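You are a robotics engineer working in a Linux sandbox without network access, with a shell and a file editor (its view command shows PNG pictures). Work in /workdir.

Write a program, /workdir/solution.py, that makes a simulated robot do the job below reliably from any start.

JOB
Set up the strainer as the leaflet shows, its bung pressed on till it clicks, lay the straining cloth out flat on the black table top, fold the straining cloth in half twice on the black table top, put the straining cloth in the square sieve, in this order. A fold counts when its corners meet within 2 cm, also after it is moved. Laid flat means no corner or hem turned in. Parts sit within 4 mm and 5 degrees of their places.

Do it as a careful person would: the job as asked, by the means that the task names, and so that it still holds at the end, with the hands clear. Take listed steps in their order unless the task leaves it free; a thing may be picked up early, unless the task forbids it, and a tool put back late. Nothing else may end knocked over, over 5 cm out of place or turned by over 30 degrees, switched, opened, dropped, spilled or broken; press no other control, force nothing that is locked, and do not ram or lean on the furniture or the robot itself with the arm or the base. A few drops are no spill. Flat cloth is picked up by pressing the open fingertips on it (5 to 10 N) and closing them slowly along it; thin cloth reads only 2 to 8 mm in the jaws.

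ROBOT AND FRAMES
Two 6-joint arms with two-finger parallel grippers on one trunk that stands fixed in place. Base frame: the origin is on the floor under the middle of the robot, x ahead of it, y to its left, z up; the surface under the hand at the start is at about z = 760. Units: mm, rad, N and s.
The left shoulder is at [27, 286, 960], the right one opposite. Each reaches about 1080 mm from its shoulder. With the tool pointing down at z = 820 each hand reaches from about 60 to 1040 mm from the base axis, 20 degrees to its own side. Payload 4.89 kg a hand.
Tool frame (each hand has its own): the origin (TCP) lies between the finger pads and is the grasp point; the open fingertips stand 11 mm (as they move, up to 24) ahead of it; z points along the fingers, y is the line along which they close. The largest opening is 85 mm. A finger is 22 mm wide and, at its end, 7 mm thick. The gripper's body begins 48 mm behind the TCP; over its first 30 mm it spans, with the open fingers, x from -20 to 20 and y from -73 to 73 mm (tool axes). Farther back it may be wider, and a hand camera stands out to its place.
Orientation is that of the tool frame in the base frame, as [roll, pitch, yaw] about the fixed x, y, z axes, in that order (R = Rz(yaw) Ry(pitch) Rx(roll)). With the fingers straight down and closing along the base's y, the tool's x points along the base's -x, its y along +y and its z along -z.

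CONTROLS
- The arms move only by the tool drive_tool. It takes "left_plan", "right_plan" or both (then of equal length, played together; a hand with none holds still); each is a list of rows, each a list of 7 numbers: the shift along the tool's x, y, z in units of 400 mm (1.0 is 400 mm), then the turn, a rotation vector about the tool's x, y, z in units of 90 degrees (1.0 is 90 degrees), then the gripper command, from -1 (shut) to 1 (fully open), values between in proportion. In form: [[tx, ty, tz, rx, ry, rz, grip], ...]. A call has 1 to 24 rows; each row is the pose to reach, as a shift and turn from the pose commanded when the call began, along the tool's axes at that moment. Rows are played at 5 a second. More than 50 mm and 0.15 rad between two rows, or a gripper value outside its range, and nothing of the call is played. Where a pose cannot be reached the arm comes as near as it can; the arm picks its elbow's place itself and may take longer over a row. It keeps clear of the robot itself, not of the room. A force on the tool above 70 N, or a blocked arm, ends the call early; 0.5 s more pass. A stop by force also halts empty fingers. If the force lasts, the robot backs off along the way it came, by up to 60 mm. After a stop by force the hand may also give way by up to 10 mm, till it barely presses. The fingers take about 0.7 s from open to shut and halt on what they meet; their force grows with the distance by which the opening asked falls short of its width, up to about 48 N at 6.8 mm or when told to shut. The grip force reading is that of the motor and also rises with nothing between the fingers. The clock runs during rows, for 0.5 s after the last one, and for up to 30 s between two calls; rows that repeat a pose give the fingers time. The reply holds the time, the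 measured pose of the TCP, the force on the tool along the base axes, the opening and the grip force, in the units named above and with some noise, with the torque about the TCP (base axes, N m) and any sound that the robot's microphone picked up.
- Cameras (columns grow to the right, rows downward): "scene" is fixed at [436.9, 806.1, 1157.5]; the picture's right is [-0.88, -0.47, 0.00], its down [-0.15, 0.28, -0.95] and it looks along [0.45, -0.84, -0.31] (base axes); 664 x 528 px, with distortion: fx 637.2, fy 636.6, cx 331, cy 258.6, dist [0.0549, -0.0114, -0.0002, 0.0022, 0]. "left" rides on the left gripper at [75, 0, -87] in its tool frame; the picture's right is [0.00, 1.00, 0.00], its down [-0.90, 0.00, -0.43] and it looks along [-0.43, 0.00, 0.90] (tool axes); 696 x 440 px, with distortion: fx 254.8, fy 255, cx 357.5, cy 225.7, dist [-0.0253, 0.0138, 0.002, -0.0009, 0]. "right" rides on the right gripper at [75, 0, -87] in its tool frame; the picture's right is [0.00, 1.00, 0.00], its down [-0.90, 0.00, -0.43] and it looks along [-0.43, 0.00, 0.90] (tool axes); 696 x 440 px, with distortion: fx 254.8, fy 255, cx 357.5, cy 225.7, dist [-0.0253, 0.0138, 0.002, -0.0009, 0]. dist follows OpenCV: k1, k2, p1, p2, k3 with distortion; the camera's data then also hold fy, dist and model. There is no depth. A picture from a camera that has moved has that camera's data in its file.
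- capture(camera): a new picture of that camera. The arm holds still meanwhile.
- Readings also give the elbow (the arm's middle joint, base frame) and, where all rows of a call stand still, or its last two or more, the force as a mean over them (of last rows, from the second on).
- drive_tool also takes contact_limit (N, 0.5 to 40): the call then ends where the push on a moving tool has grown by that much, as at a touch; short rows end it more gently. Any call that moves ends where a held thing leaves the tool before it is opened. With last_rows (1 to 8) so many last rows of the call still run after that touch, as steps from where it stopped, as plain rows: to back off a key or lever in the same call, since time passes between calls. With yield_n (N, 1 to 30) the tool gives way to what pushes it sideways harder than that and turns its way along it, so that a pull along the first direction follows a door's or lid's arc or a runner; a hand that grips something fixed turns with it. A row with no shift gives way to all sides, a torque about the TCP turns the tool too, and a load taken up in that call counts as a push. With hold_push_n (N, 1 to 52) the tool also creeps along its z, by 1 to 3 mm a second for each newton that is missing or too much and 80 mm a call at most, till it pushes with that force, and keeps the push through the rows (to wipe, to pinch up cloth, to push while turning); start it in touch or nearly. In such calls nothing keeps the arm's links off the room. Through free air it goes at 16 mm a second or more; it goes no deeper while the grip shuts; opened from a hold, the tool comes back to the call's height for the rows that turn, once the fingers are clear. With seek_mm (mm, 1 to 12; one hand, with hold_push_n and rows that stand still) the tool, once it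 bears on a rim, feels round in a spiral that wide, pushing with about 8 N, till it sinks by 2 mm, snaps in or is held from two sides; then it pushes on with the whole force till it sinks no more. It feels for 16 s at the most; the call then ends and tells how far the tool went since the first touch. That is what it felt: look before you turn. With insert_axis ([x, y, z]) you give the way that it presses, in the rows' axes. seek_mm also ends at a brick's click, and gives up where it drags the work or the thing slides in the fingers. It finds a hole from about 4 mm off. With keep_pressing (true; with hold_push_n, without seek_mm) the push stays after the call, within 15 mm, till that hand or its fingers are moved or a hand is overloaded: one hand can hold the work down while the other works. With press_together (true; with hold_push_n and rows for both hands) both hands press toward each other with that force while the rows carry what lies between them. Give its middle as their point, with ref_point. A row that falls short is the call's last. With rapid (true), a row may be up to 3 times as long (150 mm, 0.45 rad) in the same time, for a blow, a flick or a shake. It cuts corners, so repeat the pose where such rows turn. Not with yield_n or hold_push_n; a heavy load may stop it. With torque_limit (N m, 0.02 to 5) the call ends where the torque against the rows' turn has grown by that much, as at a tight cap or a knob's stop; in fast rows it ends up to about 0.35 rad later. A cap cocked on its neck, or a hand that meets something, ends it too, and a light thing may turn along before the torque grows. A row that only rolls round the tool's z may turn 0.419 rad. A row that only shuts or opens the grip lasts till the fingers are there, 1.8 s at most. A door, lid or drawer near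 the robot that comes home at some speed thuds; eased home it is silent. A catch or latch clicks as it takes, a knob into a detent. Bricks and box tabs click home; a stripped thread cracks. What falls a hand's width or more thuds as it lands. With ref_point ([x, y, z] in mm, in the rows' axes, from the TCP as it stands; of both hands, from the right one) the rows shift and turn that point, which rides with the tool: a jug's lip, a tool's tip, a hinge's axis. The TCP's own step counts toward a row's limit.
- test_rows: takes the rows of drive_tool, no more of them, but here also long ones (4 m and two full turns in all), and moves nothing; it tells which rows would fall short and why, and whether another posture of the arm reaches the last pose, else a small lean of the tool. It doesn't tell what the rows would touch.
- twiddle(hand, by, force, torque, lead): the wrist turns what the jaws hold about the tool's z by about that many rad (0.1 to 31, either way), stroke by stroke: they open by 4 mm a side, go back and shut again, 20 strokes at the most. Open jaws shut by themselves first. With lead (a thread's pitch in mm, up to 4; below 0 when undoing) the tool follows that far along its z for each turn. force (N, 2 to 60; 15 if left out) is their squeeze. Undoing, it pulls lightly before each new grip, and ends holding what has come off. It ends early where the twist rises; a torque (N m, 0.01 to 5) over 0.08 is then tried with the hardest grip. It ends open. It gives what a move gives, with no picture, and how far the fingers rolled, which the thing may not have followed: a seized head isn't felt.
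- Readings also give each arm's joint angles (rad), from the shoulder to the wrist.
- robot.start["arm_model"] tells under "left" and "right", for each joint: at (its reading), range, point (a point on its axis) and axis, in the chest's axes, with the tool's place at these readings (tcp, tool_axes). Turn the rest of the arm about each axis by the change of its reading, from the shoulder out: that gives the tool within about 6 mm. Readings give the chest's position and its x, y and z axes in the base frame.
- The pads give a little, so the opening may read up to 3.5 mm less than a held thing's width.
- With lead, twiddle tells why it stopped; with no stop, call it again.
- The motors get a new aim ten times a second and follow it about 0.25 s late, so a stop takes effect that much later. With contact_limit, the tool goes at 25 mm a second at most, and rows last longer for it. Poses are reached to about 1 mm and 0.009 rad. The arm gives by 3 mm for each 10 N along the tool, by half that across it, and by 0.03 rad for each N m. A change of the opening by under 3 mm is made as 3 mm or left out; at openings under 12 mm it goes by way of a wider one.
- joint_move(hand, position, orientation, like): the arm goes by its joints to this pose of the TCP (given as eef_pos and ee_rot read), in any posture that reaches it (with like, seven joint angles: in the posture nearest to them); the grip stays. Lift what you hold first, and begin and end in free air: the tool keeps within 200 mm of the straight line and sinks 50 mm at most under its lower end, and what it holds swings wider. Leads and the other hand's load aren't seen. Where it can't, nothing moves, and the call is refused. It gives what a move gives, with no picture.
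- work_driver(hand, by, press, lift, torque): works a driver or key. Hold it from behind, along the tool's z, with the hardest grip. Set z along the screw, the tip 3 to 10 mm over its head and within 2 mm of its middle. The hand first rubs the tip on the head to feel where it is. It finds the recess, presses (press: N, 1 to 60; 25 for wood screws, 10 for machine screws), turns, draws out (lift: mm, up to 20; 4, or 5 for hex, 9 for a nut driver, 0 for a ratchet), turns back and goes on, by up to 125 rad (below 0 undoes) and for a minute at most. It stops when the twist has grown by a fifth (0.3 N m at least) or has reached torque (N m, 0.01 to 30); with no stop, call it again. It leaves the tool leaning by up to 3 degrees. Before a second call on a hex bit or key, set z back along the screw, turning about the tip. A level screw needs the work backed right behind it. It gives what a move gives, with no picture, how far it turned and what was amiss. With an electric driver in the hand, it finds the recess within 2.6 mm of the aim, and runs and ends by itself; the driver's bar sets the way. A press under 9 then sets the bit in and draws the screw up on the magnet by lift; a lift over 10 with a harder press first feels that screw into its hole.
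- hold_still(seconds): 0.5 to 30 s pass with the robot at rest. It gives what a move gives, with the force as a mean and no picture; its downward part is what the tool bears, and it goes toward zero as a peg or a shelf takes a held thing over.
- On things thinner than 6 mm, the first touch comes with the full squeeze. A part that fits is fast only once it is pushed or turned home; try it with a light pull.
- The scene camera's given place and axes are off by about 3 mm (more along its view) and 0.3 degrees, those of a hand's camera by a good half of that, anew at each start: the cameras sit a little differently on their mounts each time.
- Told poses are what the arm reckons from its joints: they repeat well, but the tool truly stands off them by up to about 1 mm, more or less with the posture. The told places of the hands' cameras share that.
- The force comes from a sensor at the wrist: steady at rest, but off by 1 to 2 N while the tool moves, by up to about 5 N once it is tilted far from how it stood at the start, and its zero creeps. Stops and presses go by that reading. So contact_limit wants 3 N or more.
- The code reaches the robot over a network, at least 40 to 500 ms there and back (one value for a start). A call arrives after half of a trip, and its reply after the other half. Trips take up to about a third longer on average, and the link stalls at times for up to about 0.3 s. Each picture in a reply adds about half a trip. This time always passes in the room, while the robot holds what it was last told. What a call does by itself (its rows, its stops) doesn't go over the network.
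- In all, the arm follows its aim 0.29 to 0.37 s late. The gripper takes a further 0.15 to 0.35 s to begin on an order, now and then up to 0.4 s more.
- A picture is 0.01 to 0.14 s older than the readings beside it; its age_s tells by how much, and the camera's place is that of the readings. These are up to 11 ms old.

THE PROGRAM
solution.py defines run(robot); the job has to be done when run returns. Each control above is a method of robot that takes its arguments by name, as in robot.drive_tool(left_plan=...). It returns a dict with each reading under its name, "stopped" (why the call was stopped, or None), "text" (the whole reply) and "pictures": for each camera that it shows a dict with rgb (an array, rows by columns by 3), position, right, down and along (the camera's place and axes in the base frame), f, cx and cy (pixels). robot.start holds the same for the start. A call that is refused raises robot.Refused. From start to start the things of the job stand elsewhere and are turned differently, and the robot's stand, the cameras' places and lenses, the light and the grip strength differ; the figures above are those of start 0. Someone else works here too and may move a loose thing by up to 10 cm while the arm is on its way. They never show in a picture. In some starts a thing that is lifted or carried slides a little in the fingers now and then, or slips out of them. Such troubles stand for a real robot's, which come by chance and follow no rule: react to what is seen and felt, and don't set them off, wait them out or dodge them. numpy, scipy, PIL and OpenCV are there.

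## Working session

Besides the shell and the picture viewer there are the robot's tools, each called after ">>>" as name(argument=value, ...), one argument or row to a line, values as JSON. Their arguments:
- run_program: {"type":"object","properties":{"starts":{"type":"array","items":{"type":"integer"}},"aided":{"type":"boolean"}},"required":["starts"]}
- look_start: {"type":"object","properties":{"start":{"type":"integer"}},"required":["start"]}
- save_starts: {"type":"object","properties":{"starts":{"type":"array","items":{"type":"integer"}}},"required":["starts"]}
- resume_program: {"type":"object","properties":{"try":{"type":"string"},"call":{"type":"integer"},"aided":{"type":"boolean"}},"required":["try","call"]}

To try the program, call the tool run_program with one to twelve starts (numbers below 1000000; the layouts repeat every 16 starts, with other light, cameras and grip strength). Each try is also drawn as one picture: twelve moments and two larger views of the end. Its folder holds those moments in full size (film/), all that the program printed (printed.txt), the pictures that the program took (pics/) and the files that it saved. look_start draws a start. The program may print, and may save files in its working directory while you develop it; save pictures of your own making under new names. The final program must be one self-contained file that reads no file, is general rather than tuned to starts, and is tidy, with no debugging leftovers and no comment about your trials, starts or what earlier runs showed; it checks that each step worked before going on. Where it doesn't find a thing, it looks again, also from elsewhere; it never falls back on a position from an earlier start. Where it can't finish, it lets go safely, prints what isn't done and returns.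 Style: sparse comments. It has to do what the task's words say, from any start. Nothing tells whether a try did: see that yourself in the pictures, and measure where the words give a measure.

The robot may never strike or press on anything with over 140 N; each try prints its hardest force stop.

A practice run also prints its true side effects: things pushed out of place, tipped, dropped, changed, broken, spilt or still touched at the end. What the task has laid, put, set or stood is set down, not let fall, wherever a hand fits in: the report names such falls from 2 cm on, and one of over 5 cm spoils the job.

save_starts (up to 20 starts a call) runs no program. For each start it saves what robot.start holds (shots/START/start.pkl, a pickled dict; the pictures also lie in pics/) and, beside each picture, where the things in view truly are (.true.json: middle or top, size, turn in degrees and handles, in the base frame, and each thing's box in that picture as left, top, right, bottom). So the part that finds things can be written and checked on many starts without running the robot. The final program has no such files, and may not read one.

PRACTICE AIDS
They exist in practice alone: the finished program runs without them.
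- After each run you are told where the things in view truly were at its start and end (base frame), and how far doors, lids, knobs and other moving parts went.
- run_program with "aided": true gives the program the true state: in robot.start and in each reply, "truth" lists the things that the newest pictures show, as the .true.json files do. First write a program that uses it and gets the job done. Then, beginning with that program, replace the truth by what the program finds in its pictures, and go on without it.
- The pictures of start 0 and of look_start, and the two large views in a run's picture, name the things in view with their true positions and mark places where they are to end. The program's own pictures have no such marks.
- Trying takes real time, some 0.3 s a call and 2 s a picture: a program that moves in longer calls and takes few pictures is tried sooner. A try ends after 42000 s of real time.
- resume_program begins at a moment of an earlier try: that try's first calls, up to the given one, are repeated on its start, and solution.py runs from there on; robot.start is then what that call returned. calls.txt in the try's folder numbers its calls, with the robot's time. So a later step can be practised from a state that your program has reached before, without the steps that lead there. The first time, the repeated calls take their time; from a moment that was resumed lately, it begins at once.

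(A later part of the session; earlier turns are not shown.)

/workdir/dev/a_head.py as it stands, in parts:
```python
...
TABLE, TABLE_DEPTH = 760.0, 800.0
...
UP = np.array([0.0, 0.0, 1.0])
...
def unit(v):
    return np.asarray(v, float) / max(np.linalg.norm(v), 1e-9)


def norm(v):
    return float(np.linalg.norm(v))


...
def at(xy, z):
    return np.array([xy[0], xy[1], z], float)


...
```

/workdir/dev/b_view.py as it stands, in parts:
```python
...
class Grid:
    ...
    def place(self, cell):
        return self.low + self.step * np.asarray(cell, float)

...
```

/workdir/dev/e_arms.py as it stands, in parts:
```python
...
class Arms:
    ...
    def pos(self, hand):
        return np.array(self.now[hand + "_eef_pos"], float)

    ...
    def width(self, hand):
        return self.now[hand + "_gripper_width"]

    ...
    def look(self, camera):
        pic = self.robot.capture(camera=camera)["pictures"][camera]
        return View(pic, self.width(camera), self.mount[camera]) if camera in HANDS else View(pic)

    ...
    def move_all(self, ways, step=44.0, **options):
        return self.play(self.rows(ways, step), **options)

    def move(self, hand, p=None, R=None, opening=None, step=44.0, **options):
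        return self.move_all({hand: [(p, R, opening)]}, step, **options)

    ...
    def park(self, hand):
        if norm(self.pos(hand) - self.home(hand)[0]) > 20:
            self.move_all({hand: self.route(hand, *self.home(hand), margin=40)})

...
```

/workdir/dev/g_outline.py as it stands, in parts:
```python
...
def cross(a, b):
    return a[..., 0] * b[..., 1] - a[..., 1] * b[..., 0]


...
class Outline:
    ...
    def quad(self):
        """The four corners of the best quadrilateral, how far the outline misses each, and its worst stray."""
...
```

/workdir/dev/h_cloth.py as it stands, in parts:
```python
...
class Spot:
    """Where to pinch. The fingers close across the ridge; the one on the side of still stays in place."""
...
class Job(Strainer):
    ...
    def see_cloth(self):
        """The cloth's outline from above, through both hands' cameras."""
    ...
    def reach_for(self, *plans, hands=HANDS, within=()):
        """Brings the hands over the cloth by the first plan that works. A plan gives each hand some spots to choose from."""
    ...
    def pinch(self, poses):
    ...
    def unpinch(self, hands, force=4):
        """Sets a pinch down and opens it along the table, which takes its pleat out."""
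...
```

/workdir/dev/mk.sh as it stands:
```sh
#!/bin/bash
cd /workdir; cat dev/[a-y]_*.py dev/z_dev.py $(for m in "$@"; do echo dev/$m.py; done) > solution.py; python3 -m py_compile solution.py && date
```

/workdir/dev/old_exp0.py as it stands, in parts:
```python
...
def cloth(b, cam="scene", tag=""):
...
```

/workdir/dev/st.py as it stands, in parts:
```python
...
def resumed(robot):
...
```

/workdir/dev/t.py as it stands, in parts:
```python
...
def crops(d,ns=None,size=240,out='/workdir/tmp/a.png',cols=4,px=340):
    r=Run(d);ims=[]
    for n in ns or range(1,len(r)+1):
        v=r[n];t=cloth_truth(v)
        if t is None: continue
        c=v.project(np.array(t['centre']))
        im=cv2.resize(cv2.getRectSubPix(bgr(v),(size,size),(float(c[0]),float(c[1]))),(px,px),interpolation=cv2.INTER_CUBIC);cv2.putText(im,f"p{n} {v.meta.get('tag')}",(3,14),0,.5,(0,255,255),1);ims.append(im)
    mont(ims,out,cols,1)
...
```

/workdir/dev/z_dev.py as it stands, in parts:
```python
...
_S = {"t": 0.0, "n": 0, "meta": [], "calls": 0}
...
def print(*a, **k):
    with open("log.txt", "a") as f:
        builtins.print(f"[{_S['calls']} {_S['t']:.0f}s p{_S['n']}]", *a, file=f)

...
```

View /workdir/tmp/a.png

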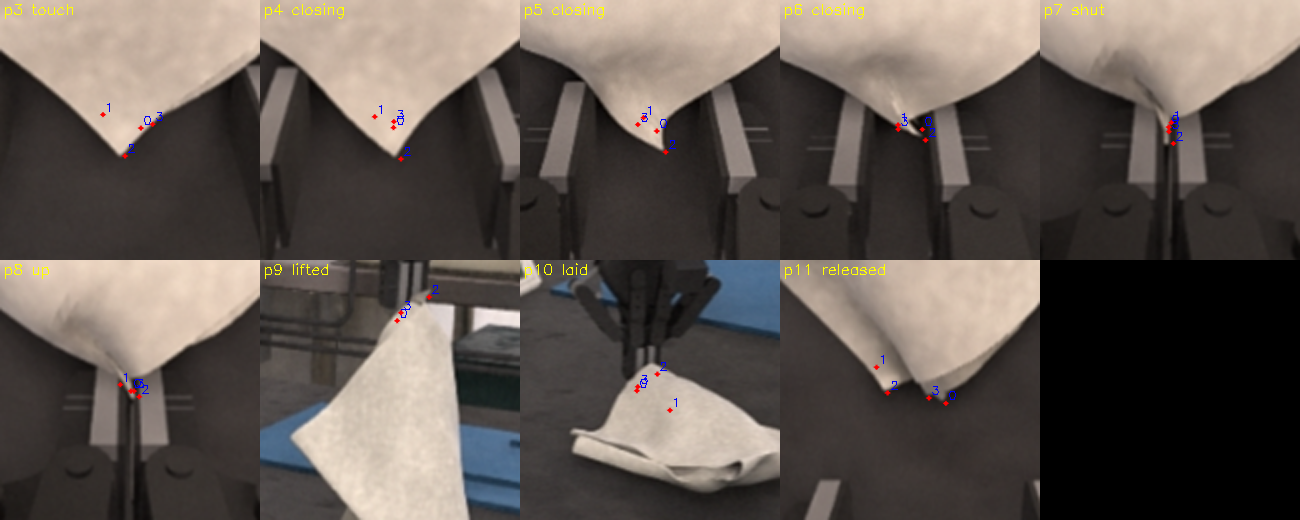

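```bash
cd /workdir; for r in 022 023 024 026; do echo == $r; grep -v ">>" runs/${r}_start17/log.txt | cut -c1-150 | tail -14; awk '/^def main/{f=1} f' runs/${r}_start17/solution.py | tail -32 | grep -i "pinch\|spot\|grip\|open" | cut -c1-200; done
```

```text
== 022
[0 0s p0] == start
[1 0s p1]    truth [[390, -74, 778], [379, -78, 761], [401, 234, 765], [399, 225, 777]] 779.0 0.48 [ 20 312  15 299]
[6 388s p1] pinch right [426.8 -46.4 785.9] 2.7 48.9 [ 0.3 -1.8  7.5]
[8 393s p1] == mid
[9 393s p2]    truth [[415, 83, 893], [404, 65, 874], [400, 229, 765], [399, 220, 778]] 895.0 0.28 [ 28 196  15 179]
[10 396s p2] end [array([1.1, 0.3, 0.5])] [array([-0.09, -0.13, -0.59])]
[10 396s p2] == laid
[11 396s p3]    truth [[422, 207, 790], [411, 184, 779], [401, 234, 764], [397, 228, 774]] 790.0 0.25 [27 53 12 36]
[15 408s p3] == fold2
[16 408s p4]    truth [[423, 227, 772], [409, 208, 796], [401, 234, 763], [396, 228, 774]] 796.0 0.25 [33 42 13 27]
[16 408s p4] GAPS [[22, -7, 9], [8, -26, 33], [-5, -6, 11]]
== 023
[0 0s p0] == start
[1 0s p1]    truth [[399, 229, 767], [394, 214, 785], [400, 233, 762], [392, 228, 770]] 787.0 0.26 [23 30 12  7]
[6 422s p1] pinch right [472.8 196.1 786.9] 2.7 19.1 [-0.1  0.4  7.6]
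[8 427s p1] == mid
[9 427s p2]    truth [[414, 144, 969], [393, 124, 966], [406, 192, 813], [409, 149, 961]] 984.0 0.12 [ 29 167 154  10]
[10 433s p2] == laid
[11 433s p3]    truth [[708, -366, 948], [692, -390, 948], [716, -375, 773], [706, -359, 934]] 964.0 0.12 [ 28 177 162  15]
[12 438s p3] == laid
[13 438s p4]    truth [[696, -271, 775], [680, -287, 802], [704, -375, 776], [699, -296, 773]] 809.0 0.22 [35 94 79 25]
[17 447s p4] == fold2
[18 447s p5]    truth [[684, -272, 776], [679, -289, 800], [706, -376, 776], [699, -293, 773]] 801.0 0.24 [29 94 83 25]
[18 447s p5] GAPS [[-22, 104, 0], [-27, 87, 24], [-7, 83, -3]]
    grip = {"right": (edge - o * (g / 2 - 3), R, g)}
    job.approach(grip)
    if not job.pinch(grip, {"right": -o * g / 2}): raise Mishap("empty")
== 024
[0 0s p0] == start
[1 0s p1]    truth [[399, 229, 767], [394, 214, 785], [400, 233, 762], [392, 228, 770]] 787.0 0.26 [23 30 12  7]
[6 421s p1] pinch right [470.9 110.7 787.2] 1.7 40.1 [ 0.4 -2.2  7.1]
[8 426s p1] == mid
[9 426s p2]    truth [[379, 214, 843], [380, 237, 854], [389, 184, 806], [397, 197, 801]] 972.0 0.1 [25 72 16 48]
[10 432s p2] == laid
[11 432s p3]    truth [[669, -277, 821], [662, -254, 833], [657, -247, 805], [663, -232, 808]] 952.0 0.12 [26 29 16 47]
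[12 437s p3] == laid
[13 437s p4]    truth [[657, -285, 773], [668, -285, 793], [657, -255, 776], [666, -255, 793]] 802.0 0.25 [22 36 19 37]
[17 447s p4] == fold2
[18 447s p5]    truth [[657, -286, 773], [668, -291, 793], [658, -258, 776], [665, -251, 788]] 799.0 0.27 [23 38 15 38]
[18 447s p5] GAPS [[-1, -28, -3], [10, -33, 17], [7, 7, 12]]
    grip = {"right": (edge - o * (g / 2 - 3), R, g)}
    job.approach(grip)
    if not job.pinch(grip, {"right": -o * g / 2}): raise Mishap("empty")
== 026
[0 0s p0] == start
[1 0s p1]    truth [[399, 229, 767], [394, 214, 785], [400, 233, 762], [392, 228, 770]] 787.0 0.26 [23 30 12  7]
[6 422s p1] pinch right [470.5  76.6 786.7] 1.7 49.0 [-0.2  0.   6.4]
[8 428s p1] == mid
[9 428s p2]    truth [[462, 246, 762], [414, 225, 882], [439, 142, 811], [499, 214, 769]] 993.0 0.12 [130 112 102  49]
[10 433s p2] == laid
[11 433s p3]    truth [[720, -127, 774], [695, -247, 861], [740, -225, 798], [716, -134, 771]] 974.0 0.16 [150  80  97   8]
[12 439s p3] == laid
[13 439s p4]    truth [[746, -162, 773], [688, -318, 791], [737, -252, 775], [741, -158, 780]] 819.0 0.26 [167  83  94   9]
[17 450s p4] == fold2
[18 450s p5]    truth [[746, -162, 773], [685, -312, 789], [734, -249, 775], [741, -158, 780]] 820.0 0.26 [162  81  91   9]
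[18 450s p5] GAPS [[12, 87, -2], [-49, -63, 14], [7, 91, 5]]
    grip = {"right": (q, R, g)}
    job.approach(grip)
    if not job.pinch(grip): raise Mishap("empty")
```

```bash
cd /workdir; cat > dev/m15.py <<'E'


def main(robot):
    job = resumed(robot); a = job.arms
    job.cloth = np.array([520.0, 60.0, TABLE])
    corners = job.see_cloth().quad()[0]
    corner = max(corners, key=lambda c: c @ WHICH)
    out = at(unit(corner - corners.mean(0)), 0); side = np.cross(UP, out)
    def rep(tag, cam="left"):
        _S["tag"] = tag; _S["cloth"] = False
        v = a.look(cam)
        K = np.array([t for t in v.truth if t["name"] == "straining cloth"][0]["own_corners"])
        print(tag, a.width("left"), (K - K[0]).round().astype(int).tolist()[1:], K[0], "gap", round(max(norm(p - q) for p in K for q in K)))
    a.park("right")
    poses = job.reach_for([[SPOT(at(corner, TABLE), out)]], hands=["left"])
    rep("before")
    job.pinch(poses); rep("up")
    p = a.pos("left"); hang = 222 - norm(job.spots["left"].place[:2] - corner)
    a.move("left", at(p - out * 150, TABLE + hang + 70), step=15.0); rep("lifted", "scene")
    p = p + [60, 0, -10]
    a.move_all({"left": [(p - out * 178 + UP * (hang + 8),), (p - out * 133 + UP * (hang - 32),)]}, 10.0); rep("touching", "scene")
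    a.move_all({"left": [(p - out * 20 + UP * 30,), (p + UP * 14,)]}, 10.0); rep("laid", "scene")
    job.spots["left"].opening = 40
    job.unpinch(["left"], 3); rep("released")
    job.cloth = p - out * 85; job.cloth[2] = TABLE
    print(job.see_cloth().quad()[1:])

WHICH = [-1, -1]
SPOT = lambda c, out: Spot(c - out * 24, out, 72)
E
dev/mk.sh stdata m15
```

```text
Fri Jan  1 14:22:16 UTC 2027
```

>>> resume_program(
  try="043_start9",
  call=303,
  aided=true,
)

```text
start 9: the program ran to its end; ended at 628 s after 25 calls; force stops 0; side effects: none; picture: runs/049_start9/film.png
truly, at the start (base frame, mm): straining pan middle [709.0, 381.0, 790.0], turned 85.0 degrees; support bar middle [436.0, -344.0, 781.0], turned -92.0 degrees; support bar middle [481.0, -345.0, 781.0], turned -92.0 degrees; support bar middle [527.0, -347.0, 781.0], turned -92.0 degrees; square sieve middle [721.0, -437.0, 786.0], turned -57.0 degrees; drain bung middle [530.0, 333.0, 772.0], turned -34.0 degrees; straining cloth middle [670.0, -17.0, 781.0], its own corners [[660.0, -47.0, 767.0], [764.0, -8.0, 774.0], [735.0, 29.0, 761.0], [525.0, -21.0, 761.0]], 28% lying open; black table top top [625.0, 50.0, 760.0], turned 0.0 degrees; square sieve top [721.0, -437.0, 772.0], turned -57.0 degrees; sieve board middle [603.0, -349.0, 768.0], turned -92.0 degrees; aluminium guide bar middle [650.0, 580.0, 769.0], turned -2.0 degrees; strainer leaflet middle [916.0, -45.0, 893.0], turned -89.0 degrees
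truly, at the end (base frame, mm): straining pan middle [709.0, 381.0, 790.0], turned 85.0 degrees; support bar middle [780.0, 375.0, 803.0], turned -95.0 degrees; support bar middle [710.0, 381.0, 803.0], turned -95.0 degrees; support bar middle [640.0, 386.0, 803.0], turned -95.0 degrees; square sieve middle [709.0, 380.0, 827.0], turned -95.0 degrees; straining cloth middle [579.0, 53.0, 769.0], its own corners [[608.0, -8.0, 761.0], [605.0, -8.0, 760.0], [643.0, -32.0, 764.0], [641.0, -19.0, 761.0]], 25% lying open; black table top top [625.0, 50.0, 760.0], turned 0.0 degrees; square sieve top [709.0, 380.0, 813.0], turned 85.0 degrees; strainer leaflet middle [916.0, -45.0, 893.0], turned -89.0 degrees
```

```bash
cd /workdir; grep -v ">>" runs/049_start9/log.txt | tail -n +3 | cut -c1-170; dev/py <<'E'
crops('049_start9',(3,4,5,6,7,8,9,10),240,px=300)
E
```

```text
[5 577s p2] plan [0] [('left', array([457.,  -4.]), 0.0)]
[7 580s p3] before 71.9 [[-10, -4, 0], [-2, -4, 9], [0, 4, 2]] [601. -14. 761.] gap 13
[11 602s p3] pinched [('left', 2.8)]
[12 602s p4] up 2.8 [[-10, -2, 0], [-4, -4, 8], [1, 4, 1]] [584. -21. 761.] gap 13
[14 607s p5] lifted 2.8 [[-7, 30, -20], [-1, -7, 29], [6, -1, 2]] [556.  67. 910.] gap 62
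[16 612s p6] touching 2.8 [[-7, 29, -19], [-1, -9, 29], [6, -1, 2]] [603.  57. 828.] gap 62
[18 617s p7] laid 2.8 [[-2, -1, -1], [28, -31, 3], [28, -17, 0]] [603.  -5. 761.] gap 43
[22 624s p8] released 44.0 [[-3, 0, -1], [35, -24, 3], [33, -11, 0]] [608.  -8. 761.] gap 45
[25 628s p10] (array([1.98, 1.56, 0.9 , 0.98]), 14.977440755525922)
```

View /workdir/tmp/a.png

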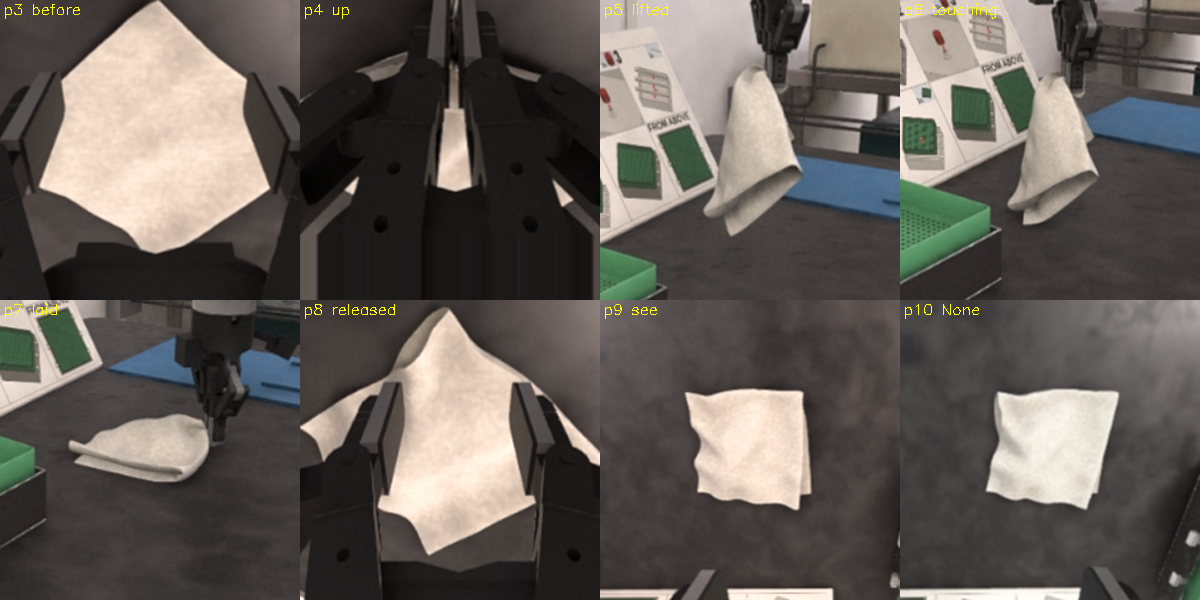

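```bash
cd /workdir; ls dev; wc -l dev/*.py
```

```text
a_head.py
b_view.py
base0.py
c_parts.py
cam0.py
chain.py
d_table.py
e_arms.py
exp1.py
f_strainer.py
free.py
g_outline.py
h_cloth.py
hang.py
lg
m1.py
m10.py
m11.py
m12.py
m13.py
m14.py
m15.py
m2.py
m3.py
m4.py
m5.py
m6.py
m7.py
m8.py
m9.py
mk.sh
mont.py
old_exp0.py
py
st.py
stdata.py
t.py
v1.py
v2.py
v3.py
z_dev.py
    99 dev/a_head.py
   193 dev/b_view.py
    81 dev/base0.py
   283 dev/c_parts.py
    36 dev/cam0.py
    32 dev/chain.py
   119 dev/d_table.py
   236 dev/e_arms.py
   154 dev/exp1.py
   719 dev/f_strainer.py
    21 dev/free.py
   119 dev/g_outline.py
   503 dev/h_cloth.py
    28 dev/hang.py
     4 dev/m1.py
    16 dev/m10.py
    39 dev/m11.py
    16 dev/m12.py
    36 dev/m13.py
     8 dev/m14.py
    29 dev/m15.py
    13 dev/m2.py
    24 dev/m3.py
    45 dev/m4.py
    39 dev/m5.py
    18 dev/m6.py
    22 dev/m7.py
     7 dev/m8.py
     5 dev/m9.py
    15 dev/mont.py
    53 dev/old_exp0.py
    26 dev/st.py
    12 dev/stdata.py
   133 dev/t.py
     1 dev/v1.py
     1 dev/v2.py
     1 dev/v3.py
    68 dev/z_dev.py
  3254 total
```

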